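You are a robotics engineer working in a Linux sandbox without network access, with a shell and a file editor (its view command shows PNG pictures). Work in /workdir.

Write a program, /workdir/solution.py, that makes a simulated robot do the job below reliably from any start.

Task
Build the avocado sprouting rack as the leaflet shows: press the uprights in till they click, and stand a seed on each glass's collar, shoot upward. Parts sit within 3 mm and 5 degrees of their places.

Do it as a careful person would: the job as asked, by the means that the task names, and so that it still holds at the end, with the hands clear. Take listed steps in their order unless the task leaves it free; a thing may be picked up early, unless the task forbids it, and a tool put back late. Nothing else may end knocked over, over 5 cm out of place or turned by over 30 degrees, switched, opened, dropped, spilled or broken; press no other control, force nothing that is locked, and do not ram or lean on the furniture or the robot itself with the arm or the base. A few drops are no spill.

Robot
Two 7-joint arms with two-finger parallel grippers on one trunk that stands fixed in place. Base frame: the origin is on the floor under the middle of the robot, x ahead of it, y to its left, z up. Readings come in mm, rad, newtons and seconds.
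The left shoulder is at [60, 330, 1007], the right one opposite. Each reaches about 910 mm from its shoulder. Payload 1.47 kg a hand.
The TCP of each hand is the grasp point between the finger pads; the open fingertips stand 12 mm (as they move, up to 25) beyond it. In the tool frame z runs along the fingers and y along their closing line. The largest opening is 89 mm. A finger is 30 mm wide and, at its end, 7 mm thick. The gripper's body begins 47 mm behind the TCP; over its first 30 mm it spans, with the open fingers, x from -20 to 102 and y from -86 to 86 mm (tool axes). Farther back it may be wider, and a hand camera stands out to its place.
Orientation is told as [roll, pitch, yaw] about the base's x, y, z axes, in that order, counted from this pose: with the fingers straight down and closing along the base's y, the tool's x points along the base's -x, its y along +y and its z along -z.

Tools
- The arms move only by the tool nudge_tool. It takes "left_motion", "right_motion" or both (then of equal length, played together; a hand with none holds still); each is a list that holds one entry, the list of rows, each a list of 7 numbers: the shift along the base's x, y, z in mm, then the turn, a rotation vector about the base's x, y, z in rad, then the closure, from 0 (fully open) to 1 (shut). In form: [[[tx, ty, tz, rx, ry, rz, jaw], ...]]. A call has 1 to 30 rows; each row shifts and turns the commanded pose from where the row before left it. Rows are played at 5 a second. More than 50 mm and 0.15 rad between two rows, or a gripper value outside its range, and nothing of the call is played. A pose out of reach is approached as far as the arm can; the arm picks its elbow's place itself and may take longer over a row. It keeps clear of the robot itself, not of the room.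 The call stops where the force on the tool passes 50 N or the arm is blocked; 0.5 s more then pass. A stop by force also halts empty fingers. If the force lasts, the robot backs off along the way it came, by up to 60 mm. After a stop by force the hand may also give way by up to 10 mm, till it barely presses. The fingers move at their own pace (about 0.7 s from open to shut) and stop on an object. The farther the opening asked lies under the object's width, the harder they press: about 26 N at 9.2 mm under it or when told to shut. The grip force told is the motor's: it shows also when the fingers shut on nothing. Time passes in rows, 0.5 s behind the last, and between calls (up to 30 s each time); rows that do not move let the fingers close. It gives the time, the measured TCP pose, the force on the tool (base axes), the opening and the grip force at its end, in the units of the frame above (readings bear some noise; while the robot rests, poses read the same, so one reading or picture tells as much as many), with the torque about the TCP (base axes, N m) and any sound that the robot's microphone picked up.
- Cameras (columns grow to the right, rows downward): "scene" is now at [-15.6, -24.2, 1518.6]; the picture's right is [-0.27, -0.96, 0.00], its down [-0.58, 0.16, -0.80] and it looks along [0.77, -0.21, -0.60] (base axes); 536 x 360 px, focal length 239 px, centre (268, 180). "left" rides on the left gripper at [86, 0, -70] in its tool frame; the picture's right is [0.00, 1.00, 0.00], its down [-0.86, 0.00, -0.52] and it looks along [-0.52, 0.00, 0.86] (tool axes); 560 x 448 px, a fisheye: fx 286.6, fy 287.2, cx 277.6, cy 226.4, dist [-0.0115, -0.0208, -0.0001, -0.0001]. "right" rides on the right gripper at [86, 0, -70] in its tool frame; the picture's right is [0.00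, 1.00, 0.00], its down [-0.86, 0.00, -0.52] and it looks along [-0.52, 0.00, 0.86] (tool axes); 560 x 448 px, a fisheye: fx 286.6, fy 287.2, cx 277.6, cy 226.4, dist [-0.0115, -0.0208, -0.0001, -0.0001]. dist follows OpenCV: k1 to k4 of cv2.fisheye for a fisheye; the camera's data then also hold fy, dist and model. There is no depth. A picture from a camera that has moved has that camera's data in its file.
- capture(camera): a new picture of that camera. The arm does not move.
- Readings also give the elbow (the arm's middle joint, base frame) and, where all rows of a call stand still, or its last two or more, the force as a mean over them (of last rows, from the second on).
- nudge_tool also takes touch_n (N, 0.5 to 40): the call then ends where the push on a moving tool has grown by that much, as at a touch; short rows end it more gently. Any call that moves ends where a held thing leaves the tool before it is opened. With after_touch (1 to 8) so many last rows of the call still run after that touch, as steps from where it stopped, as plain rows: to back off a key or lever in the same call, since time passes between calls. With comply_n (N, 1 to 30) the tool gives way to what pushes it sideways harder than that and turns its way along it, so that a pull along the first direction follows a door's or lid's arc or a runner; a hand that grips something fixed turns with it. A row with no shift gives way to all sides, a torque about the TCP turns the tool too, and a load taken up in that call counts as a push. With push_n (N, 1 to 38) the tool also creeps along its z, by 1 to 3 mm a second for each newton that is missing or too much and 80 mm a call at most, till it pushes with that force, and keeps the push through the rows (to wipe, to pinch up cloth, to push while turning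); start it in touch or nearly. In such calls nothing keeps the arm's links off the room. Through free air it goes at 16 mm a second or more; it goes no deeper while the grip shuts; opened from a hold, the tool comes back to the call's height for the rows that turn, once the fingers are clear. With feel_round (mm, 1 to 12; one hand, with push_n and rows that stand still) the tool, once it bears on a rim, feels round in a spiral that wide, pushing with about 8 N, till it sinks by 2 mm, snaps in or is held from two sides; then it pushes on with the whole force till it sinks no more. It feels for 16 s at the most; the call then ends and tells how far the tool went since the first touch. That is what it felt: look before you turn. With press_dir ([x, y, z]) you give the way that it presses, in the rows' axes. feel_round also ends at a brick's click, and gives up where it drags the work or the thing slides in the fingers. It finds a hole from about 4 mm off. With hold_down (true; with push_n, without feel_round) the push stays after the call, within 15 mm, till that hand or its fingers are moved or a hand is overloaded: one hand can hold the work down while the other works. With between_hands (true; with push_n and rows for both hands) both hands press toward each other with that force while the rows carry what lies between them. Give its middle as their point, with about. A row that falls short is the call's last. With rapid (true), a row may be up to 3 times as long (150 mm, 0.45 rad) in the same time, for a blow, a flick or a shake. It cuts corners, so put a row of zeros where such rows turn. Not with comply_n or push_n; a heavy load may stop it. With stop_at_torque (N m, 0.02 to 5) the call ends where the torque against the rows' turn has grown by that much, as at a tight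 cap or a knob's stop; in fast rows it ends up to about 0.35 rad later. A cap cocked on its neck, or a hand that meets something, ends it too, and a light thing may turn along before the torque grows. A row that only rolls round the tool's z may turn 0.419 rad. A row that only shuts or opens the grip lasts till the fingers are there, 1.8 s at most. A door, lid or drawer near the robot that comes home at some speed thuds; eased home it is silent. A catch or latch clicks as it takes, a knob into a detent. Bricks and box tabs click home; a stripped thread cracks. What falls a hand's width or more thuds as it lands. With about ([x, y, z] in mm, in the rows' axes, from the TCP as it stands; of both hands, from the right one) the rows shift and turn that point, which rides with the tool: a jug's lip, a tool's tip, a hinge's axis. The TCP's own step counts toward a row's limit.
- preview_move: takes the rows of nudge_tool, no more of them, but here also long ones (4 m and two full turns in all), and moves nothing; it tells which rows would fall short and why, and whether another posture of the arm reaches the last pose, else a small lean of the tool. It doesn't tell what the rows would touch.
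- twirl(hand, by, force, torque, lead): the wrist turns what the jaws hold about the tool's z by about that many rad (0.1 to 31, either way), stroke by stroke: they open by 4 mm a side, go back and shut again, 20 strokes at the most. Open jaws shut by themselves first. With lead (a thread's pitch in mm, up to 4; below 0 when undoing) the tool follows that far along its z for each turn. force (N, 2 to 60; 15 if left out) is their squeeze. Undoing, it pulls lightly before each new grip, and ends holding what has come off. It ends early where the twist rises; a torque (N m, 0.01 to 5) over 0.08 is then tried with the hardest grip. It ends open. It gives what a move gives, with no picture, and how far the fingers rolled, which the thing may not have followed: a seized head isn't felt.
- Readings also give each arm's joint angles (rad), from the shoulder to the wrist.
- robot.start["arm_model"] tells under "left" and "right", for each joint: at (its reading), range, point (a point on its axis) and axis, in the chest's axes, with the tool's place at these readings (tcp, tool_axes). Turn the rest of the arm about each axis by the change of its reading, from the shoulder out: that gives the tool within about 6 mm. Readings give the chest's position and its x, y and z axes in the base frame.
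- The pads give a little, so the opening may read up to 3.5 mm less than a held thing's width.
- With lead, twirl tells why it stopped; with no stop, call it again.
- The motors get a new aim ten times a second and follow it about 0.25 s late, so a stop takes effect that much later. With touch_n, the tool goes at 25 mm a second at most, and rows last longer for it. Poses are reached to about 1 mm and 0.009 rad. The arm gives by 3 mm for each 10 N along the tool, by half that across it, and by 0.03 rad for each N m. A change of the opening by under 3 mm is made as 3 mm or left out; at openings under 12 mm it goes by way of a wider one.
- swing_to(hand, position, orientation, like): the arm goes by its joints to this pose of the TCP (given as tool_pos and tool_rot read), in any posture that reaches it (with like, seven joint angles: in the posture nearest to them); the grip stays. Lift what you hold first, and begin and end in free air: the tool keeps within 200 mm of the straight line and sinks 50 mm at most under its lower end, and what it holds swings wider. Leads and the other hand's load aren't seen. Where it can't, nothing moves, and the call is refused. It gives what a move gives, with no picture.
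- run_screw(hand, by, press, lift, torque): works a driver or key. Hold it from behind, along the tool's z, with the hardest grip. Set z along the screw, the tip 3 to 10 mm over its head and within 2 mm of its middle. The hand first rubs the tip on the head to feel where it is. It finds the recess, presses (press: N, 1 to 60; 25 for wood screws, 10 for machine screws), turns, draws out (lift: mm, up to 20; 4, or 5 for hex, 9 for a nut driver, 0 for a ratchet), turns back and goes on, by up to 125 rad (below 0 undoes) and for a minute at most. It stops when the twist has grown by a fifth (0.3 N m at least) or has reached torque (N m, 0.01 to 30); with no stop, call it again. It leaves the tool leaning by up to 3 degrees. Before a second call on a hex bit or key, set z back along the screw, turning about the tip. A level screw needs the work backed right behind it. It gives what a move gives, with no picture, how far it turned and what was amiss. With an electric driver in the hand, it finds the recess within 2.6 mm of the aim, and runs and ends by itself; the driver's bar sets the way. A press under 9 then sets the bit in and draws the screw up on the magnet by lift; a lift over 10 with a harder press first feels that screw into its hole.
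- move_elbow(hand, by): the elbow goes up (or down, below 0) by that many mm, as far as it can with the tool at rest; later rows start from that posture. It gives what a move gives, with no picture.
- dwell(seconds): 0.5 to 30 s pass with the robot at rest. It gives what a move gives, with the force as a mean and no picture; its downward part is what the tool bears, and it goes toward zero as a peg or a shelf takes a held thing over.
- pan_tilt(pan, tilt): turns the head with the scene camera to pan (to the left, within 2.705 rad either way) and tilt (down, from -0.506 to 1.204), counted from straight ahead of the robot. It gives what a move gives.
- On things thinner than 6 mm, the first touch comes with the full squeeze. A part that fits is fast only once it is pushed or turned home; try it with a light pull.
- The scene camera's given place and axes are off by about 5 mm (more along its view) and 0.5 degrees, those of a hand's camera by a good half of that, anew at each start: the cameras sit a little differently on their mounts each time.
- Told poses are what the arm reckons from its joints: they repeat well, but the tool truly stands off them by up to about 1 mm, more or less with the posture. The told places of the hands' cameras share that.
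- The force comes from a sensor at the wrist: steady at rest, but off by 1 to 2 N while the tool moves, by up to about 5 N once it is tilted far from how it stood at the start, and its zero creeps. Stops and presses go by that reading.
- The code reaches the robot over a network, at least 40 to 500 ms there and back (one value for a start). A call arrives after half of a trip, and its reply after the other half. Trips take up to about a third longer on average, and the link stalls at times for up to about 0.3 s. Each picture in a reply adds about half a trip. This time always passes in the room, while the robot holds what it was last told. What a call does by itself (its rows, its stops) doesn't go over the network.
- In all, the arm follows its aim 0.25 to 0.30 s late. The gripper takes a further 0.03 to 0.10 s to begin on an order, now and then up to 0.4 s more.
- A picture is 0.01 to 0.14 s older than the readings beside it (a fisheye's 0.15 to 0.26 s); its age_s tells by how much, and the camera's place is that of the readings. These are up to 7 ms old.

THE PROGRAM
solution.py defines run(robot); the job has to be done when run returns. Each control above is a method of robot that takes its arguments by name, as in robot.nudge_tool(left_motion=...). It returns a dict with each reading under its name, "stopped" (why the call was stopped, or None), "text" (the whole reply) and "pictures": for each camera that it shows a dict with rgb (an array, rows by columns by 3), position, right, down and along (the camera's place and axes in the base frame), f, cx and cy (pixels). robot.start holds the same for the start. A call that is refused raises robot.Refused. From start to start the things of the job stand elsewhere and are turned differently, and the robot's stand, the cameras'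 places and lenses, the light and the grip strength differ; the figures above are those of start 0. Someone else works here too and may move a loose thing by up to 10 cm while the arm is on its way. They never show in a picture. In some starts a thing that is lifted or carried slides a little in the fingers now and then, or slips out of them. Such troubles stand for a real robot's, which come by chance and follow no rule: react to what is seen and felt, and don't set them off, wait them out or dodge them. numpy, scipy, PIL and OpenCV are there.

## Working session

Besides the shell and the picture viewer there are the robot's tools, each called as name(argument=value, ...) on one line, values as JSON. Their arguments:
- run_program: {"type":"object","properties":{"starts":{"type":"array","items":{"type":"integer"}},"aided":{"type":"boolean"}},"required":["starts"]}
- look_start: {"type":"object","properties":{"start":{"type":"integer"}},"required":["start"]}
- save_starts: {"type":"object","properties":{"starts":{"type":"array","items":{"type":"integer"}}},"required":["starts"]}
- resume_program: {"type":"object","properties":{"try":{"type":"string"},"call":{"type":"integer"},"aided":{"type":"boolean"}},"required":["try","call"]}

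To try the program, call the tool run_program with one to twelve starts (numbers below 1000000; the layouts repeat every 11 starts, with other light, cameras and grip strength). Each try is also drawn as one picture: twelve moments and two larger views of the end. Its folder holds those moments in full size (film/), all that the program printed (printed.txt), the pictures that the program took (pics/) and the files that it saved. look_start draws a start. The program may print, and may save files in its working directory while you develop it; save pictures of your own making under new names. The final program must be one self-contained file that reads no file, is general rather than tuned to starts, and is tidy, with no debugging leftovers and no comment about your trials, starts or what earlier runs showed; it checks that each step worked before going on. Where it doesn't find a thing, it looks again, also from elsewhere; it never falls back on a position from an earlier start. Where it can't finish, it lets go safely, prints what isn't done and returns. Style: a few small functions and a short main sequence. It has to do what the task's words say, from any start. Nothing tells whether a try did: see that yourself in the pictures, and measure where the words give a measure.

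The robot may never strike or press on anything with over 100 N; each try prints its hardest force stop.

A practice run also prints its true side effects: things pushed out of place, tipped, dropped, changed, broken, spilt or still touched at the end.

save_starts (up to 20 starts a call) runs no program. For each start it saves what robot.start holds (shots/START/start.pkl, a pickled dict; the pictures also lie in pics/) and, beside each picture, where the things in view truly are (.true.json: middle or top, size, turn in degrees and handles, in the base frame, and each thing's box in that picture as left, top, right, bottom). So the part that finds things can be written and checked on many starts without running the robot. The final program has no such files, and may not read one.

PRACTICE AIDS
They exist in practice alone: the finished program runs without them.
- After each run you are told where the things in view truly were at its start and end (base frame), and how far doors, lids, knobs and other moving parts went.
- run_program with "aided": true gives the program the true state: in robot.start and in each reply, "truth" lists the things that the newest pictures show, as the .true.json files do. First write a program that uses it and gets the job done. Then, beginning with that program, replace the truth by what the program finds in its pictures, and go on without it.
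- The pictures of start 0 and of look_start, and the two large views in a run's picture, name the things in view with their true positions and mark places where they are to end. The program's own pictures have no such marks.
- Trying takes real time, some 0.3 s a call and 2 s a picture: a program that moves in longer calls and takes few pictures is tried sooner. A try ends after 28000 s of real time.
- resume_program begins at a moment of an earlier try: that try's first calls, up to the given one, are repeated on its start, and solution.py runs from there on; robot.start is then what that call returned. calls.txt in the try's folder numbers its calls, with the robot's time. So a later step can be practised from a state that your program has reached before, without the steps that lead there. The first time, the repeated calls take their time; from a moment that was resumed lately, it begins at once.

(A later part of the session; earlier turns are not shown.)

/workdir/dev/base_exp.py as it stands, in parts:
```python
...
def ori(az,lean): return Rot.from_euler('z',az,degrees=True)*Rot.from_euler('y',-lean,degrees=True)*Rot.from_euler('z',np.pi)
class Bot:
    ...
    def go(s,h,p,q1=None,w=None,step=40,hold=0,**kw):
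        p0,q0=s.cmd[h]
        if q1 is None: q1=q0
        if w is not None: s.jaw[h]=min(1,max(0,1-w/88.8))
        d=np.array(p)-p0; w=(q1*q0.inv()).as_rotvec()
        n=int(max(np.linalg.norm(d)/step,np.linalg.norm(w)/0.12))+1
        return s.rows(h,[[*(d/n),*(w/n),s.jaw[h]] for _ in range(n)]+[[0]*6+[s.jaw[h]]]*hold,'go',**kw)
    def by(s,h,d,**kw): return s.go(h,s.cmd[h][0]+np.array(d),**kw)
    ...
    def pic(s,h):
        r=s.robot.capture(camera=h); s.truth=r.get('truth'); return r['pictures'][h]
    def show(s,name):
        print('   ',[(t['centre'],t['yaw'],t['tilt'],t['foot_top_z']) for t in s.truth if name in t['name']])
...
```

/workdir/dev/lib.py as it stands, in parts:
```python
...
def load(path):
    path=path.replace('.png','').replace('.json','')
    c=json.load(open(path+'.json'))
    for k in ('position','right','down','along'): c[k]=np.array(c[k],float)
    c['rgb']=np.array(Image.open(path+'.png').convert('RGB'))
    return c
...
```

run_program(starts=[2,3,4,5,6,7], aided=true)

```text
start 2: the program ran to its end; ended at 418 s after 231 calls; force stops 0; side effects: sr glass3 broken; sr seed1 is still touched; sr collar2 does not stay where it was left; picture: runs/011_start2/film.png
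truly, at the start (base frame, mm): rack base middle [695.0, -7.0, 764.0], turned -90.0 degrees; sprouting glass middle [691.0, 233.0, 806.0], turned -90.0 degrees; sprouting glass middle [691.0, 313.0, 806.0], turned -90.0 degrees; sprouting glass middle [771.0, 233.0, 806.0], turned -90.0 degrees; sprouting glass middle [771.0, 313.0, 806.0], turned -90.0 degrees; rack rail middle [585.0, -6.0, 760.0], turned -90.0 degrees; seed collar middle [585.0, -241.0, 763.0], turned -90.0 degrees; sprouted seed middle [741.0, -242.0, 785.0], turned -90.0 degrees; seed collar middle [584.0, -326.0, 763.0], turned -90.0 degrees; sprouted seed middle [741.0, -312.0, 785.0], turned -40.0 degrees; seed collar middle [667.0, -242.0, 763.0], turned -90.0 degrees; sprouted seed middle [809.0, -242.0, 785.0], turned 10.0 degrees; seed collar middle [666.0, -327.0, 763.0], turned -90.0 degrees; sprouted seed middle [809.0, -312.0, 785.0], turned 60.0 degrees; rack upright middle [594.0, 306.0, 800.0], turned -90.0 degrees; rack upright middle [594.0, 242.0, 800.0], turned -90.0 degrees
truly, at the end (base frame, mm): rack base middle [696.0, -7.0, 764.0], turned -90.0 degrees; sprouting glass middle [696.0, -112.0, 813.0], turned -91.0 degrees; sprouting glass middle [694.0, -42.0, 825.0], turned -95.0 degrees; sprouting glass middle [691.0, 29.0, 815.0], turned -90.0 degrees; sprouting glass middle [-8341.0, 6800.0, -60035.0], turned -86.0 degrees; rack rail middle [691.0, -6.0, 842.0], turned -87.0 degrees; seed collar middle [692.0, 98.0, 859.0], turned -84.0 degrees; sprouted seed middle [683.0, 95.0, 885.0], turned -92.0 degrees; seed collar middle [686.0, 29.0, 868.0], turned -62.0 degrees; sprouted seed middle [718.0, 33.0, 902.0], turned -20.0 degrees; seed collar middle [688.0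, -38.0, 878.0], turned -56.0 degrees; sprouted seed middle [809.0, -242.0, 785.0], turned 10.0 degrees; seed collar middle [695.0, -112.0, 867.0], turned -81.0 degrees; sprouted seed middle [809.0, -312.0, 785.0], turned 60.0 degrees; rack upright middle [687.0, 144.0, 809.0], turned -90.0 degrees; rack upright middle [696.0, -156.0, 804.0], turned -89.0 degrees

start 3: the program ran to its end; ended at 409 s after 213 calls; force stops 0; side effects: none; picture: runs/011_start3/film.png
truly, at the start (base frame, mm): rack base middle [703.0, -35.0, 764.0], turned -88.0 degrees; sprouting glass middle [688.0, 204.0, 806.0], turned -88.0 degrees; sprouting glass middle [684.0, 284.0, 806.0], turned -88.0 degrees; sprouting glass middle [768.0, 208.0, 806.0], turned -88.0 degrees; sprouting glass middle [764.0, 288.0, 806.0], turned -88.0 degrees; rack rail middle [593.0, -40.0, 760.0], turned -88.0 degrees; seed collar middle [603.0, -275.0, 763.0], turned -88.0 degrees; sprouted seed middle [759.0, -268.0, 785.0], turned -88.0 degrees; seed collar middle [607.0, -360.0, 763.0], turned -88.0 degrees; sprouted seed middle [762.0, -338.0, 785.0], turned -38.0 degrees; seed collar middle [685.0, -271.0, 763.0], turned -88.0 degrees; sprouted seed middle [827.0, -265.0, 785.0], turned 12.0 degrees; seed collar middle [689.0, -356.0, 763.0], turned -88.0 degrees; sprouted seed middle [830.0, -335.0, 785.0], turned 62.0 degrees; rack upright middle [588.0, 272.0, 800.0], turned -88.0 degrees; rack upright middle [590.0, 208.0, 800.0], turned -88.0 degrees
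truly, at the end (base frame, mm): rack base middle [703.0, -35.0, 764.0], turned -88.0 degrees; sprouting glass middle [708.0, -140.0, 813.0], turned -87.0 degrees; sprouting glass middle [705.0, -71.0, 813.0], turned -87.0 degrees; sprouting glass middle [701.0, 0.0, 813.0], turned -88.0 degrees; sprouting glass middle [698.0, 70.0, 813.0], turned -89.0 degrees; rack rail middle [703.0, -36.0, 843.0], turned -87.0 degrees; seed collar middle [699.0, 71.0, 867.0], turned -87.0 degrees; sprouted seed middle [759.0, -263.0, 785.0], turned -82.0 degrees; seed collar middle [701.0, 1.0, 867.0], turned -88.0 degrees; sprouted seed middle [762.0, -338.0, 785.0], turned -38.0 degrees; seed collar middle [704.0, -70.0, 867.0], turned -87.0 degrees; sprouted seed middle [827.0, -265.0, 785.0], turned 12.0 degrees; seed collar middle [708.0, -139.0, 867.0], turned -89.0 degrees; sprouted seed middle [830.0, -335.0, 785.0], turned 62.0 degrees; rack upright middle [689.0, 114.0, 808.0], turned -88.0 degrees; rack upright middle [710.0, -185.0, 804.0], turned -88.0 degrees

start 4: the program ran to its end; ended at 99 s after 56 calls; force stops 0; side effects: none; picture: runs/011_start4/film.png
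truly, at the start (base frame, mm): rack base middle [698.0, -78.0, 764.0], turned -90.0 degrees; sprouting glass middle [692.0, 162.0, 806.0], turned -90.0 degrees; sprouting glass middle [691.0, 242.0, 806.0], turned -90.0 degrees; sprouting glass middle [772.0, 162.0, 806.0], turned -90.0 degrees; sprouting glass middle [771.0, 242.0, 806.0], turned -90.0 degrees; rack rail middle [588.0, -79.0, 760.0], turned -90.0 degrees; seed collar middle [590.0, -314.0, 763.0], turned -90.0 degrees; sprouted seed middle [746.0, -313.0, 785.0], turned -90.0 degrees; seed collar middle [590.0, -399.0, 763.0], turned -90.0 degrees; sprouted seed middle [746.0, -383.0, 785.0], turned -40.0 degrees; seed collar middle [672.0, -313.0, 763.0], turned -90.0 degrees; sprouted seed middle [814.0, -312.0, 785.0], turned 10.0 degrees; seed collar middle [672.0, -398.0, 763.0], turned -90.0 degrees; sprouted seed middle [814.0, -382.0, 785.0], turned 60.0 degrees; rack upright middle [594.0, 233.0, 800.0], turned -90.0 degrees; rack upright middle [595.0, 169.0, 800.0], turned -90.0 degrees
truly, at the end (base frame, mm): rack base middle [699.0, -78.0, 764.0], turned -90.0 degrees; sprouting glass middle [692.0, 162.0, 806.0], turned -89.0 degrees; sprouting glass middle [691.0, 242.0, 806.0], turned -90.0 degrees; sprouting glass middle [772.0, 162.0, 806.0], turned -90.0 degrees; sprouting glass middle [771.0, 242.0, 806.0], turned -90.0 degrees; rack rail middle [585.0, -79.0, 760.0], turned -91.0 degrees; seed collar middle [590.0, -314.0, 763.0], turned -90.0 degrees; sprouted seed middle [746.0, -313.0, 785.0], turned -90.0 degrees; seed collar middle [590.0, -399.0, 763.0], turned -90.0 degrees; sprouted seed middle [746.0, -383.0, 785.0], turned -40.0 degrees; seed collar middle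 [672.0, -313.0, 763.0], turned -90.0 degrees; sprouted seed middle [814.0, -312.0, 785.0], turned 10.0 degrees; seed collar middle [672.0, -398.0, 763.0], turned -90.0 degrees; sprouted seed middle [814.0, -382.0, 785.0], turned 60.0 degrees; rack upright middle [697.0, 72.0, 804.0], turned -90.0 degrees; rack upright middle [699.0, -228.0, 804.0], turned -90.0 degrees

start 5: the program ran to its end; ended at 439 s after 266 calls; force stops 0; side effects: none; picture: runs/011_start5/film.png
truly, at the start (base frame, mm): rack base middle [703.0, -30.0, 764.0], turned -87.0 degrees; sprouting glass middle [686.0, 209.0, 806.0], turned -87.0 degrees; sprouting glass middle [681.0, 289.0, 806.0], turned -87.0 degrees; sprouting glass middle [765.0, 214.0, 806.0], turned -87.0 degrees; sprouting glass middle [761.0, 293.0, 806.0], turned -87.0 degrees; rack rail middle [593.0, -36.0, 760.0], turned -87.0 degrees; seed collar middle [605.0, -270.0, 763.0], turned -87.0 degrees; sprouted seed middle [761.0, -262.0, 785.0], turned -87.0 degrees; seed collar middle [610.0, -355.0, 763.0], turned -87.0 degrees; sprouted seed middle [765.0, -332.0, 785.0], turned -37.0 degrees; seed collar middle [687.0, -266.0, 763.0], turned -87.0 degrees; sprouted seed middle [829.0, -259.0, 785.0], turned 13.0 degrees; seed collar middle [692.0, -351.0, 763.0], turned -87.0 degrees; sprouted seed middle [833.0, -329.0, 785.0], turned 63.0 degrees; rack upright middle [585.0, 276.0, 800.0], turned -87.0 degrees; rack upright middle [588.0, 212.0, 800.0], turned -87.0 degrees
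truly, at the end (base frame, mm): rack base middle [702.0, -30.0, 764.0], turned -87.0 degrees; sprouting glass middle [709.0, -134.0, 813.0], turned -86.0 degrees; sprouting glass middle [704.0, -64.0, 813.0], turned -83.0 degrees; sprouting glass middle [700.0, 5.0, 813.0], turned -87.0 degrees; sprouting glass middle [696.0, 74.0, 813.0], turned -87.0 degrees; rack rail middle [703.0, -30.0, 831.0], turned -87.0 degrees; seed collar middle [697.0, 74.0, 867.0], turned -87.0 degrees; sprouted seed middle [697.0, 74.0, 894.0], turned -87.0 degrees; seed collar middle [701.0, 5.0, 867.0], turned -87.0 degrees; sprouted seed middle [702.0, 4.0, 894.0], turned -37.0 degrees; seed collar middle [704.0, -65.0, 867.0], turned -87.0 degrees; sprouted seed middle [705.0, -65.0, 894.0], turned 13.0 degrees; seed collar middle [708.0, -134.0, 867.0], turned -90.0 degrees; sprouted seed middle [708.0, -135.0, 894.0], turned 61.0 degrees; rack upright middle [695.0, 120.0, 804.0], turned -87.0 degrees; rack upright middle [711.0, -180.0, 804.0], turned -87.0 degrees

start 6: the program ran to its end; ended at 459 s after 266 calls; force stops 0; side effects: none; picture: runs/011_start6/film.png
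truly, at the start (base frame, mm): rack base middle [695.0, -80.0, 764.0], turned -90.0 degrees; sprouting glass middle [692.0, 160.0, 806.0], turned -90.0 degrees; sprouting glass middle [692.0, 240.0, 806.0], turned -90.0 degrees; sprouting glass middle [772.0, 160.0, 806.0], turned -90.0 degrees; sprouting glass middle [772.0, 240.0, 806.0], turned -90.0 degrees; rack rail middle [585.0, -79.0, 760.0], turned -90.0 degrees; seed collar middle [583.0, -314.0, 763.0], turned -90.0 degrees; sprouted seed middle [739.0, -315.0, 785.0], turned -90.0 degrees; seed collar middle [582.0, -399.0, 763.0], turned -90.0 degrees; sprouted seed middle [738.0, -385.0, 785.0], turned -40.0 degrees; seed collar middle [665.0, -314.0, 763.0], turned -90.0 degrees; sprouted seed middle [807.0, -316.0, 785.0], turned 10.0 degrees; seed collar middle [664.0, -399.0, 763.0], turned -90.0 degrees; sprouted seed middle [806.0, -386.0, 785.0], turned 60.0 degrees; rack upright middle [595.0, 233.0, 800.0], turned -90.0 degrees; rack upright middle [595.0, 169.0, 800.0], turned -90.0 degrees
truly, at the end (base frame, mm): rack base middle [695.0, -80.0, 764.0], turned -90.0 degrees; sprouting glass middle [693.0, -185.0, 813.0], turned -91.0 degrees; sprouting glass middle [694.0, -115.0, 813.0], turned -90.0 degrees; sprouting glass middle [695.0, -45.0, 813.0], turned -89.0 degrees; sprouting glass middle [696.0, 25.0, 813.0], turned -91.0 degrees; rack rail middle [694.0, -80.0, 843.0], turned -91.0 degrees; seed collar middle [695.0, 25.0, 867.0], turned -90.0 degrees; sprouted seed middle [696.0, 25.0, 894.0], turned -91.0 degrees; seed collar middle [696.0, -44.0, 867.0], turned -91.0 degrees; sprouted seed middle [696.0, -45.0, 894.0], turned -40.0 degrees; seed collar middle [695.0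, -115.0, 867.0], turned -90.0 degrees; sprouted seed middle [696.0, -115.0, 894.0], turned 10.0 degrees; seed collar middle [694.0, -184.0, 867.0], turned -93.0 degrees; sprouted seed middle [695.0, -184.0, 894.0], turned 59.0 degrees; rack upright middle [697.0, 70.0, 804.0], turned -91.0 degrees; rack upright middle [686.0, -229.0, 809.0], turned -90.0 degrees

start 7: the program ran to its end; ended at 440 s after 266 calls; force stops 0; side effects: none; picture: runs/011_start7/film.png
truly, at the start (base frame, mm): rack base middle [698.0, -38.0, 764.0], turned -88.0 degrees; sprouting glass middle [686.0, 202.0, 806.0], turned -88.0 degrees; sprouting glass middle [684.0, 282.0, 806.0], turned -88.0 degrees; sprouting glass middle [766.0, 204.0, 806.0], turned -88.0 degrees; sprouting glass middle [764.0, 284.0, 806.0], turned -88.0 degrees; rack rail middle [588.0, -41.0, 760.0], turned -88.0 degrees; seed collar middle [594.0, -276.0, 763.0], turned -88.0 degrees; sprouted seed middle [750.0, -272.0, 785.0], turned -88.0 degrees; seed collar middle [596.0, -361.0, 763.0], turned -88.0 degrees; sprouted seed middle [752.0, -342.0, 785.0], turned -38.0 degrees; seed collar middle [676.0, -274.0, 763.0], turned -88.0 degrees; sprouted seed middle [818.0, -270.0, 785.0], turned 12.0 degrees; seed collar middle [678.0, -359.0, 763.0], turned -88.0 degrees; sprouted seed middle [820.0, -340.0, 785.0], turned 62.0 degrees; rack upright middle [587.0, 271.0, 800.0], turned -88.0 degrees; rack upright middle [589.0, 207.0, 800.0], turned -88.0 degrees
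truly, at the end (base frame, mm): rack base middle [698.0, -38.0, 764.0], turned -88.0 degrees; sprouting glass middle [699.0, -144.0, 825.0], turned -95.0 degrees; sprouting glass middle [697.0, -72.0, 825.0], turned -83.0 degrees; sprouting glass middle [696.0, -4.0, 813.0], turned -88.0 degrees; sprouting glass middle [695.0, 67.0, 813.0], turned -89.0 degrees; rack rail middle [697.0, -38.0, 843.0], turned -90.0 degrees; seed collar middle [695.0, 67.0, 867.0], turned -88.0 degrees; sprouted seed middle [694.0, 67.0, 894.0], turned -88.0 degrees; seed collar middle [697.0, -3.0, 867.0], turned -88.0 degrees; sprouted seed middle [698.0, -4.0, 894.0], turned -38.0 degrees; seed collar middle [701.0, -75.0, 878.0], turned -88.0 degrees; sprouted seed middle [703.0, -75.0, 905.0], turned 6.0 degrees; seed collar middle [701.0, -142.0, 879.0], turned -90.0 degrees; sprouted seed middle [703.0, -142.0, 906.0], turned 61.0 degrees; rack upright middle [695.0, 112.0, 804.0], turned -88.0 degrees; rack upright middle [695.0, -189.0, 809.0], turned -88.0 degrees
```

```bash
cd /workdir; for d in $(ls -d runs/* | tail -6); do echo == $d $(grep -c snap $d/log.txt) snaps; grep -E '^(MOVED|SLID|LOST|PRESSED)|thud|crack|left the' $d/log.txt | cut -c1-200; done
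```

```text
== runs/011_start2 0 snaps
SLID upright [ -0.4   0.6 -11.1]
PRESSED [688.0, 143.0, 809.0]
PRESSED [695.0, -157.0, 804.0]
go l 243.3 [ 692.    98.  1025.2] F[-0.6, 0.6, -1.1] w58.0 0.1 glass [692.0, 28.0, 815.0] off [   0.  -70. -210.] yaw -92.0 tilt 4 ['heard: thud']
SLID sprouted [ 22.3   5.9 -18.9]
LOST sprouted
== runs/011_start3 0 snaps
PRESSED [689.0, 114.0, 809.0]
PRESSED [709.0, -185.0, 804.0]
go r 396.7 [ 750.7 -272.5  841.2] F[0.2, 0.1, 0.2] w0.0 20.7 sprouted [759.0, -263.0, 785.0] off [  8.  10. -56.] yaw -82.0 tilt 0 ['stopped in row 2 (right hand): the held thing left the tool;']
SLID sprouted [  59.9 -334.4 -135.5]
LOST sprouted
== runs/011_start4 0 snaps
PRESSED [698.0, 72.0, 804.0]
SLID upright [ 0.4 -0.5 -3.7]
PRESSED [699.0, -228.0, 804.0]
go r 96.5 [587.9 -84.  881.1] F[-0.1, -0.9, 0.6] w0.0 21.0 rail [585.0, -79.0, 760.0] off [  -3.    5. -121.] yaw -91.0 tilt 0 ['stopped in row 3 (right hand): the held thing left the tool;']
SLID rail [-114.1   -2.1  -99.6]
LOST rail
== runs/011_start5 0 snaps
PRESSED [695.0, 120.0, 804.0]
PRESSED [710.0, -180.0, 804.0]
SLID collar [ 0.2 -0.9 -2.5]
== runs/011_start6 0 snaps
PRESSED [696.0, 70.0, 804.0]
PRESSED [686.0, -229.0, 809.0]
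SLID glass [-0.8  0.1 -4.4]
== runs/011_start7 0 snaps
PRESSED [693.0, 112.0, 804.0]
SLID upright [-0.3  0.3 -2.9]
PRESSED [695.0, -188.0, 809.0]
SLID collar [-0.4  0.3 -4.9]
```

```bash
cd /workdir; ls; ls dev runs; cat dev/lib.py; cat dev/base_exp.py
```

```text
dev
pics
runs
shots
solution.py
start0
dev:
aided.py
base_exp.py
kin.py
lib.py
mont.py

runs:
002_start0
003_start0
004_start0
005_start0
006_start0
007_start0
008_start0
009_start0
010_start1
011_start2
011_start3
011_start4
011_start5
011_start6
011_start7
import numpy as np, json, cv2, pickle
from PIL import Image
def load(path):
    path=path.replace('.png','').replace('.json','')
    c=json.load(open(path+'.json'))
    for k in ('position','right','down','along'): c[k]=np.array(c[k],float)
    c['rgb']=np.array(Image.open(path+'.png').convert('RGB'))
    return c
def project(c,P):
    P=np.asarray(P,float); d=P-c['position']
    x,y,z=d@c['right'],d@c['down'],d@c['along']
    if 'dist' in c:
        r=np.hypot(x,y)+1e-9; t=np.arctan2(r,z); k=c['dist']; t2=t*t
        td=t*(1+t2*(k[0]+t2*(k[1]+t2*(k[2]+t2*k[3]))))
        return np.stack([c['cx']+c['f']*td*x/r,c['cy']+c['fy']*td*y/r],-1)
    return np.stack([c['cx']+c['f']*x/z,c['cy']+c['f']*y/z],-1)
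def ray(c,uv):
    uv=np.asarray(uv,float)
    a=(uv[...,0]-c['cx'])/c['f']; b=(uv[...,1]-c['cy'])/c.get('fy',c['f'])
    if 'dist' in c:
        td=np.hypot(a,b)+1e-9; t=td.copy(); k=c['dist']
        for _ in range(10):
            t2=t*t; t=td/(1+t2*(k[0]+t2*(k[1]+t2*(k[2]+t2*k[3]))))
        x,y,z=np.sin(t)*a/td,np.sin(t)*b/td,np.cos(t)
    else: x,y,z=a,b,np.ones_like(a)
    return x[...,None]*c['right']+y[...,None]*c['down']+z[...,None]*c['along']
def onplane(c,uv,z):
    d=ray(c,uv); return c['position']+d*((z-c['position'][2])/d[...,2])[...,None]
def plane(c,o,u,v,ur,vr,s=4,grid=10):
    """image of plane: columns along u, rows along v"""
    U=np.arange(ur[0],ur[1],1/s); V=np.arange(vr[0],vr[1],1/s)
    P=np.array(o,float)+U[None,:,None]*np.array(u,float)+V[:,None,None]*np.array(v,float)
    uv=project(c,P).astype(np.float32)
    im=cv2.remap(c['rgb'],uv[...,0],uv[...,1],cv2.INTER_CUBIC)
    if grid:
        for a in range(int(np.ceil(ur[0]/grid))*grid,int(ur[1]),grid):
            x=int(round((a-ur[0])*s)); im[::4,min(x,im.shape[1]-1)]=(255,0,0) if a%(5*grid)==0 else (0,255,255)
            if a%(2*grid)==0: cv2.putText(im,str(a),(x+1,10),0,0.35,(255,255,0),1)
        for a in range(int(np.ceil(vr[0]/grid))*grid,int(vr[1]),grid):
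            y=int(round((a-vr[0])*s)); im[min(y,im.shape[0]-1),::4]=(255,0,0) if a%(5*grid)==0 else (0,255,255)
            if a%(2*grid)==0: cv2.putText(im,str(a),(1,y-1),0,0.35,(255,255,0),1)
    return im
def stack(ims,cols=1):
    w=max(i.shape[1] for i in ims);h=max(i.shape[0] for i in ims)
    W=np.zeros((h*((len(ims)+cols-1)//cols),w*cols,3),np.uint8)
    for k,i in enumerate(ims):
        if i.ndim==2: i=np.dstack([i]*3)
        W[(k//cols)*h:(k//cols)*h+i.shape[0],(k%cols)*w:(k%cols)*w+i.shape[1]]=i
    return W
def save(im,p='/workdir/pics/a.png'): Image.fromarray(im).save(p)
import numpy as np, pickle, time
from scipy.spatial.transform import Rotation as Rot
np.set_printoptions(suppress=True,linewidth=200)
def ori(az,lean): return Rot.from_euler('z',az,degrees=True)*Rot.from_euler('y',-lean,degrees=True)*Rot.from_euler('z',np.pi)
class Bot:
    def __init__(s,robot):
        s.robot=robot; s.r=robot.start; s.jaw={'left':0,'right':0}; s.cmd={}
        for h in ('left','right'): s.cmd[h]=s.pose(h)
    def pose(s,h): return np.array(s.r[h+'_tool_pos']), Rot.from_euler('xyz',s.r[h+'_tool_rot'])
    def rep(s,h,tag):
        r=s.r; p0,q0=s.pose(h); p,q=s.cmd[h]
        extra=[l for l in r['text'].split('\n') if not l.startswith(('stops so','t:','left_','right_','chest','head','left joints','right joints'))]
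        extra=[e[:70] for e in extra]; print(tag,h[0],r['t'],p0,np.round(p0-p,1),np.round((q0*q.inv()).as_rotvec(),3),'F',r[h+'_ft_force'],'T',r[h+'_wrist_torque'],'w',r[h+'_gripper_width'],r[h+'_grasp_force'],extra or '')
    def rows(s,h,rows,tag='rows',**kw):
        s.r=s.robot.nudge_tool(**{h+'_motion':[[[float(x) for x in row] for row in rows]]},**kw)
        p,q=s.cmd[h]
        for row in rows: p=p+np.array(row[:3]); q=Rot.from_rotvec(row[3:6])*q
        s.cmd[h]=(p,q); s.rep(h,tag)
        if s.r['stopped'] or 'push_n' in kw or 'comply_n' in kw: s.cmd[h]=s.pose(h)
        return s.r
    def go(s,h,p,q1=None,w=None,step=40,hold=0,**kw):
        p0,q0=s.cmd[h]
        if q1 is None: q1=q0
        if w is not None: s.jaw[h]=min(1,max(0,1-w/88.8))
        d=np.array(p)-p0; w=(q1*q0.inv()).as_rotvec()
        n=int(max(np.linalg.norm(d)/step,np.linalg.norm(w)/0.12))+1
        return s.rows(h,[[*(d/n),*(w/n),s.jaw[h]] for _ in range(n)]+[[0]*6+[s.jaw[h]]]*hold,'go',**kw)
    def by(s,h,d,**kw): return s.go(h,s.cmd[h][0]+np.array(d),**kw)
    def grip(s,h,w):
        s.jaw[h]=min(1,max(0,1-w/88.8)); return s.rows(h,[[0]*6+[s.jaw[h]]],'grip')
    def still(s,h,n,**kw): return s.rows(h,[[0]*6+[s.jaw[h]]]*n,'still',**kw)
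    def swing(s,h,p,q):
        s.r=s.robot.swing_to(hand=h,position=[float(x) for x in p],orientation=[float(x) for x in q.as_euler('xyz')],like=[0,0,0,1.9,0,1.3,0]); s.cmd[h]=(np.array(p,float),q); s.rep(h,'swing')
    def pic(s,h):
        r=s.robot.capture(camera=h); s.truth=r.get('truth'); return r['pictures'][h]
    def show(s,name):
        print('   ',[(t['centre'],t['yaw'],t['tilt'],t['foot_top_z']) for t in s.truth if name in t['name']])
def tipz(w): return -29.7+np.sqrt(54.7**2-(w/2-9)**2)
def tcp_for(p,q,w,back):
    "TCP such that p lies on the pads' middle line, `back` mm behind the tips"
    z=q.apply([0,0,-1]); return np.array(p,float)-z*(tipz(w)-back)
```

```bash
cd /workdir; cat dev/aided.py | sed -n '1,400p'; grep -n -B6 "PRESSED" runs/011_start5/log.txt | cut -c1-260 | head -60
```

```text
import numpy as np, pickle, time
from scipy.spatial.transform import Rotation as Rot
np.set_printoptions(suppress=True,linewidth=200)
def ori(az,lean): return Rot.from_euler('z',az,degrees=True)*Rot.from_euler('y',-lean,degrees=True)*Rot.from_euler('z',np.pi)
class Bot:
    def __init__(s,robot):
        s.robot=robot; s.r=robot.start; s.jaw={'left':0,'right':0}; s.cmd={}
        for h in ('left','right'): s.cmd[h]=s.pose(h)
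    def pose(s,h): return np.array(s.r[h+'_tool_pos']), Rot.from_euler('xyz',s.r[h+'_tool_rot'])
    def rep(s,h,tag):
        r=s.r; p0,q0=s.pose(h); p,q=s.cmd[h]
        extra=[l for l in r['text'].split('\n') if not l.startswith(('stops so','t:','left_','right_','chest','head','left joints','right joints'))]
        extra=[e[:70] for e in extra]; print(tag,h[0],r['t'],p0,np.round(p0-p,1),np.round((q0*q.inv()).as_rotvec(),3),'F',r[h+'_ft_force'],'T',r[h+'_wrist_torque'],'w',r[h+'_gripper_width'],r[h+'_grasp_force'],extra or '')
    def rows(s,h,rows,tag='rows',**kw):
        s.r=s.robot.nudge_tool(**{h+'_motion':[[[float(x) for x in row] for row in rows]]},**kw)
        p,q=s.cmd[h]
        for row in rows: p=p+np.array(row[:3]); q=Rot.from_rotvec(row[3:6])*q
        s.cmd[h]=(p,q); s.rep(h,tag)
        if s.r['stopped'] or 'push_n' in kw or 'comply_n' in kw: s.cmd[h]=s.pose(h)
        return s.r
    def go(s,h,p,q1=None,w=None,step=40,hold=0,**kw):
        p0,q0=s.cmd[h]
        if q1 is None: q1=q0
        if w is not None: s.jaw[h]=min(1,max(0,1-w/88.8))
        d=np.array(p)-p0; w=(q1*q0.inv()).as_rotvec()
        n=int(max(np.linalg.norm(d)/step,np.linalg.norm(w)/0.12))+1
        return s.rows(h,[[*(d/n),*(w/n),s.jaw[h]] for _ in range(n)]+[[0]*6+[s.jaw[h]]]*hold,'go',**kw)
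    def by(s,h,d,**kw): return s.go(h,s.cmd[h][0]+np.array(d),**kw)
    def grip(s,h,w):
        s.jaw[h]=min(1,max(0,1-w/88.8)); return s.rows(h,[[0]*6+[s.jaw[h]]],'grip')
    def still(s,h,n,**kw): return s.rows(h,[[0]*6+[s.jaw[h]]]*n,'still',**kw)
    def swing(s,h,p,q):
        s.r=s.robot.swing_to(hand=h,position=[float(x) for x in p],orientation=[float(x) for x in q.as_euler('xyz')],like=[0,0,0,1.9,0,1.3,0]); s.cmd[h]=(np.array(p,float),q); s.rep(h,'swing')
    def pic(s,h):
        r=s.robot.capture(camera=h); s.truth=r.get('truth'); return r['pictures'][h]
    def show(s,name):
        print('   ',[(t['centre'],t['yaw'],t['tilt'],t['foot_top_z']) for t in s.truth if name in t['name']])
def tipz(w): return -29.7+np.sqrt(54.7**2-(w/2-9)**2)
def tcp_for(p,q,w,back):
    "TCP such that p lies on the pads' middle line, `back` mm behind the tips"
    z=q.apply([0,0,-1]); return np.array(p,float)-z*(tipz(w)-back)
class B2(Bot):
    held=None
    def rep(s,h,tag):
        r=s.r; p0,q0=s.pose(h)
        extra=[l[:60] for l in r['text'].split('\n') if not l.startswith(('stops so','t:','left_','right_','chest','head','left joints','right joints'))]
        o=''
        if s.held:
            name,near=s.held; t=s.find(name,near); s.held=(name,np.array(t['centre'])) if t else s.held
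            if t: o=f"{name} {t['centre']} off {np.round(np.array(t['centre'])-p0,0)} yaw {t['yaw']} tilt {t['tilt']}"
        s.log.write(f"{tag} {h[0]} {r['t']} {p0} F{r[h+'_ft_force']} w{r[h+'_gripper_width']} {r[h+'_grasp_force']} {o} {extra or ''}\n"); s.log.flush()
    def all(s,name): return [t for t in s.r['truth'] if name in t['name']]
    def find(s,name,near):
        c=s.all(name)
        return min(c,key=lambda t:np.linalg.norm(np.array(t['centre'])-near)) if c else None
    def path(s,h,p,q=None,seg=60,**kw):
        p0,q0=s.cmd[h]; n=int(np.linalg.norm(np.array(p)-p0)/seg)+1
        for i in range(n):
            step=(np.array(p)-p0)/n
            if s.held: s.held=(s.held[0],s.held[1]+step)
            s.go(h,p0+step*(i+1),q,step=25,**kw)
def run(robot):
    b=B2(robot); b.log=open('log.txt','w')
    b.swing('left',[350,500,1050],ori(0,0)); b.swing('right',[350,-500,1050],ori(0,0))
    robot.pan_tilt(pan=0,tilt=0.8); b.r['truth']=robot.capture(camera='scene')['truth']
    def hole(k):
        t=b.all('base')[0]; a=np.radians(t['yaw']); return np.array(t['centre'][:2])-k*np.array([np.cos(a),np.sin(a)]), t['yaw']+90
    def job(h,name,c,q,w,wo,zg,back,k,zc,lift,touch):
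        c=np.array(c,float)
        b.go(h,[*(b.cmd[h][0][:2]),960],q,w=wo)
        for _ in range(5):
            g=tcp_for([c[0],c[1],zg],q,w,back)
            b.go(h,[g[0],g[1],960],q,w=wo); t=b.find(name,c); top=t['foot_top_z'][1]
            b.go(h,[g[0],g[1],top+35],hold=3); t=b.find(name,c)
            if np.linalg.norm(np.array(t['centre'])-c)>3: b.log.write(f'MOVED hover {name} {c} {t}\n'); b.still(h,6); c=np.array(b.find(name,c)['centre']); b.go(h,[g[0],g[1],960]); continue
            b.go(h,g,hold=2,step=20); t=b.find(name,c)
            if np.linalg.norm(np.array(t['centre'])-c)>3: b.log.write(f'MOVED low {name} {c} {t}\n'); b.still(h,6); c=np.array(b.find(name,c)['centre']); b.go(h,[g[0],g[1],960]); continue
            break
        b.held=(name,c); b.grip(h,0); off0=b.held[1]-b.pose(h)[0]
        b.path(h,g+[0,0,lift]); xy,yaw=hole(k)
        b.path(h,[xy[0]-off0[0],xy[1]-off0[1],g[2]+lift])
        off=b.held[1]-b.pose(h)[0]
        if np.linalg.norm(off-off0)>2.5: b.log.write(f'SLID {name} {off-off0}\n')
        if b.r[h+'_gripper_width']<w-5: b.log.write(f'LOST {name}\n'); b.held=None; b.pic(h); return False
        xy,yaw=hole(k); b.go(h,[xy[0]-off[0],xy[1]-off[1],g[2]+lift-3],hold=2)
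        d=zc-off[2]-b.cmd[h][0][2]-(12 if touch>10 else 6); b.held=(name,np.array([*xy,zc]))
        b.by(h,[0,0,d],step=max(3,-d/28),touch_n=touch)
        b.grip(h,wo); b.by(h,[0,0,70]); b.cmd[h]=b.pose(h); b.log.write(f'PLACED {name} at {b.held[1]} want {xy} {zc}\n'); b.held=None
        if name=='upright':
            xy,yaw=hole(k); q=ori(yaw,15); low=q.apply([15,0,-25])
            p=np.array([*xy,844.])-low
            b.go(h,p+[0,0,25],q,w=0,hold=2); b.go(h,p+[0,0,2]); b.by(h,[0,0,-30],step=2,touch_n=26); b.by(h,[0,0,50]); b.cmd[h]=b.pose(h)
            b.log.write(f"PRESSED {b.find(name,[*xy,803])['centre']}\n")
        return True
    def main():
        yaw=hole(0)[1]
        ups=sorted([t['centre'] for t in b.all('upright')],key=lambda c:-c[1])
        if not job('left','upright',ups[0],ori(yaw,18),12,35,808,20,150,803,70,12): return
        b.go('left',[400,480,1000])
        if not job('right','upright',ups[1],ori(yaw,36),12,35,808,20,-150,803,70,12): return
        if not job('right','rail',b.all('rail')[0]['centre'],ori(yaw+90,17),58,72,765,5.5,0,830,100,6): return
        b.go('right',[450,-450,1000],ori(0,15))
        for c,(k,az,lean) in zip(sorted([t['centre'] for t in b.all('glass')],key=lambda c:c[0]+c[1]*0.3),[(-105,-35,38),(-35,-30,30),(35,-20,25),(105,-10,22)]):
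            if not job('left','glass',c,ori(az,lean),42,58,850,16,k,813,125,4): return
        b.go('left',[400,480,1000])
        for c,(k,az,lean) in zip(sorted([t['centre'] for t in b.all('collar')],key=lambda c:c[0]-c[1]*0.3),[(105,30,24),(35,25,17),(-35,20,12),(-105,10,10)]):
            if not job('right','collar',c,ori(az,lean),49,63,770,9,k,867,135,2): return
        for c,(k,az,lean) in zip(sorted([t['centre'] for t in b.all('sprouted')],key=lambda c:c[0]-c[1]*0.3),[(105,25,22),(35,15,18),(-35,10,20),(-105,0,20)]):
            if not job('right','sprouted',c,ori(az,lean),36,52,774,0,k,894,135,2): return
    main()
    b.log.write('END\n'); b.log.close()
17-go l 32.5 [692.3 119.4 886. ] F[0.2, -0.6, 0.1] w34.7 0.1 upright [695.0, 120.0, 804.0] off [  3.   1. -82.] yaw -87.0 tilt 0 
18-PLACED upright at [695. 120. 804.] want [695.14960656 119.79443021] 803
19-go l 33.7 [703.7 119.8 896.2] F[0.1, -0.5, -0.3] w0.0 23.1  
20-go l 35.4 [703.4 120.5 873.8] F[0.1, -0.5, -0.3] w0.0 23.0  
21-go l 38.8 [707.7 116.8 871.8] F[-0.1, -0.1, 2.4] w0.0 22.3  ['stopped in row 14 (left hand): the force on the tool changed']
22-go l 39.8 [706.1 117.7 921. ] F[0.2, -0.5, -0.3] w0.0 22.7  
23:PRESSED [695.0, 120.0, 804.0]
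--
42-go r 75.3 [ 706.5 -180.4  883.8] F[-0.5, 0.3, -0.9] w34.7 0.3 upright [710.0, -180.0, 804.0] off [  4.   0. -80.] yaw -87.0 tilt 0 
43-PLACED upright at [ 710. -180.  804.] want [ 710.85039344 -179.79443021] 803
44-go r 77.2 [ 718.  -179.4  898. ] F[-0.3, 0.0, 0.0] w0.0 22.6  
45-go r 78.2 [ 718.2 -179.6  874.7] F[-0.2, 0.2, -0.5] w0.0 23.1  
46-go r 81.7 [ 722.  -179.6  872. ] F[-0.9, 0.1, 3.1] w0.0 21.9  ['stopped in row 14 (right hand): the force on the tool change']
47-go r 82.8 [ 721.7 -179.   920.8] F[-0.2, 0.3, -0.8] w0.0 22.9  
48:PRESSED [710.0, -180.0, 804.0]
```

```bash
cd /workdir; head -40 runs/011_start5/calls.txt | cut -c1-200; sed -n 1,23p runs/011_start5/log.txt | cut -c1-220; python3 -c "
import json
d=json.load(open('shots/5/pics/000_scene.true.json')) if False else None
"; ls shots/5 shots/5/pics runs/011_start5
```

```text
1 3.2 s swing_to
2 6.2 s swing_to
3 7.4 s pan_tilt
4 7.5 s capture
5 8.9 s nudge_tool
6 11.3 s nudge_tool
7 13.2 s nudge_tool
8 15.1 s nudge_tool
9 16.3 s nudge_tool
10 17.4 s nudge_tool
11 18.5 s nudge_tool
12 19.5 s nudge_tool
13 20.6 s nudge_tool
14 21.7 s nudge_tool
15 22.7 s nudge_tool
16 24.0 s nudge_tool
17 30.0 s nudge_tool
18 31.3 s nudge_tool
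19 32.5 s nudge_tool
20 33.7 s nudge_tool
21 35.4 s nudge_tool
22 38.8 s nudge_tool
23 39.8 s nudge_tool
24 43.1 s nudge_tool
25 45.0 s nudge_tool
26 49.4 s nudge_tool
27 51.3 s nudge_tool
28 53.1 s nudge_tool
29 54.4 s nudge_tool
30 55.5 s nudge_tool
31 56.5 s nudge_tool
32 57.8 s nudge_tool
33 59.2 s nudge_tool
34 60.6 s nudge_tool
35 62.0 s nudge_tool
36 63.5 s nudge_tool
37 64.9 s nudge_tool
38 66.1 s nudge_tool
39 67.4 s nudge_tool
40 73.2 s nudge_tool
swing l 3.2 [ 350.3  499.9 1049.8] F[0.0, -0.2, -0.4] w88.8 0.0  
swing r 6.2 [ 349.6 -499.8 1049.6] F[0.3, 0.1, -0.1] w88.8 0.1  
go l 8.9 [349.4 500.1 960.1] F[-0.4, -0.6, -0.5] w34.7 0.0  
go l 11.3 [583.  275.5 959.9] F[0.0, -0.5, -0.3] w34.7 0.1  
go l 13.2 [583.  276.3 876. ] F[-0.3, -0.6, -0.4] w34.7 0.0  
go l 15.1 [583.3 276.3 812.7] F[-0.4, -0.7, -0.2] w34.7 0.1  
grip l 16.3 [583.2 276.3 812.8] F[-0.6, -0.7, -0.1] w12.0 27.9 upright [585.0, 276.0, 801.0] off [  2.  -0. -12.] yaw -87.0 tilt 0 
go l 17.4 [582.5 276.1 847.9] F[-0.3, -0.7, -0.6] w12.0 27.5 upright [584.0, 276.0, 835.0] off [  2.  -0. -13.] yaw -87.0 tilt 0 
go l 18.5 [582.9 276.2 882.2] F[-0.2, -0.5, -0.4] w12.0 27.5 upright [585.0, 276.0, 870.0] off [  2.  -0. -12.] yaw -87.0 tilt 0 
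go l 19.5 [610.5 236.5 882.2] F[0.0, -0.6, -0.5] w12.0 27.7 upright [612.0, 237.0, 870.0] off [  2.   0. -12.] yaw -87.0 tilt 0 
go l 20.6 [638.5 198.6 882.4] F[-0.4, -0.6, -0.5] w12.0 27.9 upright [640.0, 198.0, 870.0] off [  2.  -1. -12.] yaw -87.0 tilt 0 
go l 21.7 [665.4 159.5 883. ] F[-0.2, -0.7, -0.2] w12.0 27.9 upright [667.0, 160.0, 870.0] off [  2.   0. -13.] yaw -87.0 tilt 0 
go l 22.7 [693.  120.8 883. ] F[-0.3, -0.8, -0.4] w12.0 27.3 upright [695.0, 121.0, 871.0] off [  2.   0. -12.] yaw -87.0 tilt 0 
go l 24.0 [692.7 119.7 880.4] F[-0.2, -0.7, -0.6] w12.0 27.4 upright [694.0, 120.0, 868.0] off [  1.   0. -12.] yaw -87.0 tilt 0 
go l 30.0 [692.8 119.5 816.3] F[-0.5, -0.5, 0.8] w12.0 28.1 upright [695.0, 119.0, 804.0] off [  2.  -0. -12.] yaw -87.0 tilt 0 ['stopped in row 26 (left hand): the force on the tool changed']
grip l 31.3 [692.8 119.6 816.2] F[-0.2, -0.6, -0.1] w34.7 0.1 upright [695.0, 120.0, 804.0] off [  2.   0. -12.] yaw -87.0 tilt 0 
go l 32.5 [692.3 119.4 886. ] F[0.2, -0.6, 0.1] w34.7 0.1 upright [695.0, 120.0, 804.0] off [  3.   1. -82.] yaw -87.0 tilt 0 
PLACED upright at [695. 120. 804.] want [695.14960656 119.79443021] 803
go l 33.7 [703.7 119.8 896.2] F[0.1, -0.5, -0.3] w0.0 23.1  
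go l 35.4 [703.4 120.5 873.8] F[0.1, -0.5, -0.3] w0.0 23.0  
go l 38.8 [707.7 116.8 871.8] F[-0.1, -0.1, 2.4] w0.0 22.3  ['stopped in row 14 (left hand): the force on the tool changed']
go l 39.8 [706.1 117.7 921. ] F[0.2, -0.5, -0.3] w0.0 22.7  
PRESSED [695.0, 120.0, 804.0]
runs/011_start5:
calls.txt
film
film.png
log.txt
pics
printed.txt
solution.py

shots/5:
pics
start.pkl

shots/5/pics:
000_left.json
000_left.png
000_left.true.json
000_right.json
000_right.png
000_right.true.json
000_scene.json
000_scene.png
000_scene.true.json
```

```bash
cd /workdir; cat dev/base_exp.py > solution.py; cat >> solution.py <<'E'
def run(robot):
    b=Bot(robot); h='left'; b.jaw[h]=1-35/88.8
    q=ori(3,15); low=q.apply([15,0,-25]); p=np.array([695.1,119.8,844.])-low
    b.go(h,p+[0,0,25],q,w=0,hold=2); b.go(h,p+[0,0,2],hold=2)
    for i in range(12):
        r=b.by(h,[0,0,-2],hold=3); b.truth=r['truth']; b.show('upright')
        if 'snap' in r['text']: break
    b.pic('left')
E
```

```text
(no output)
```

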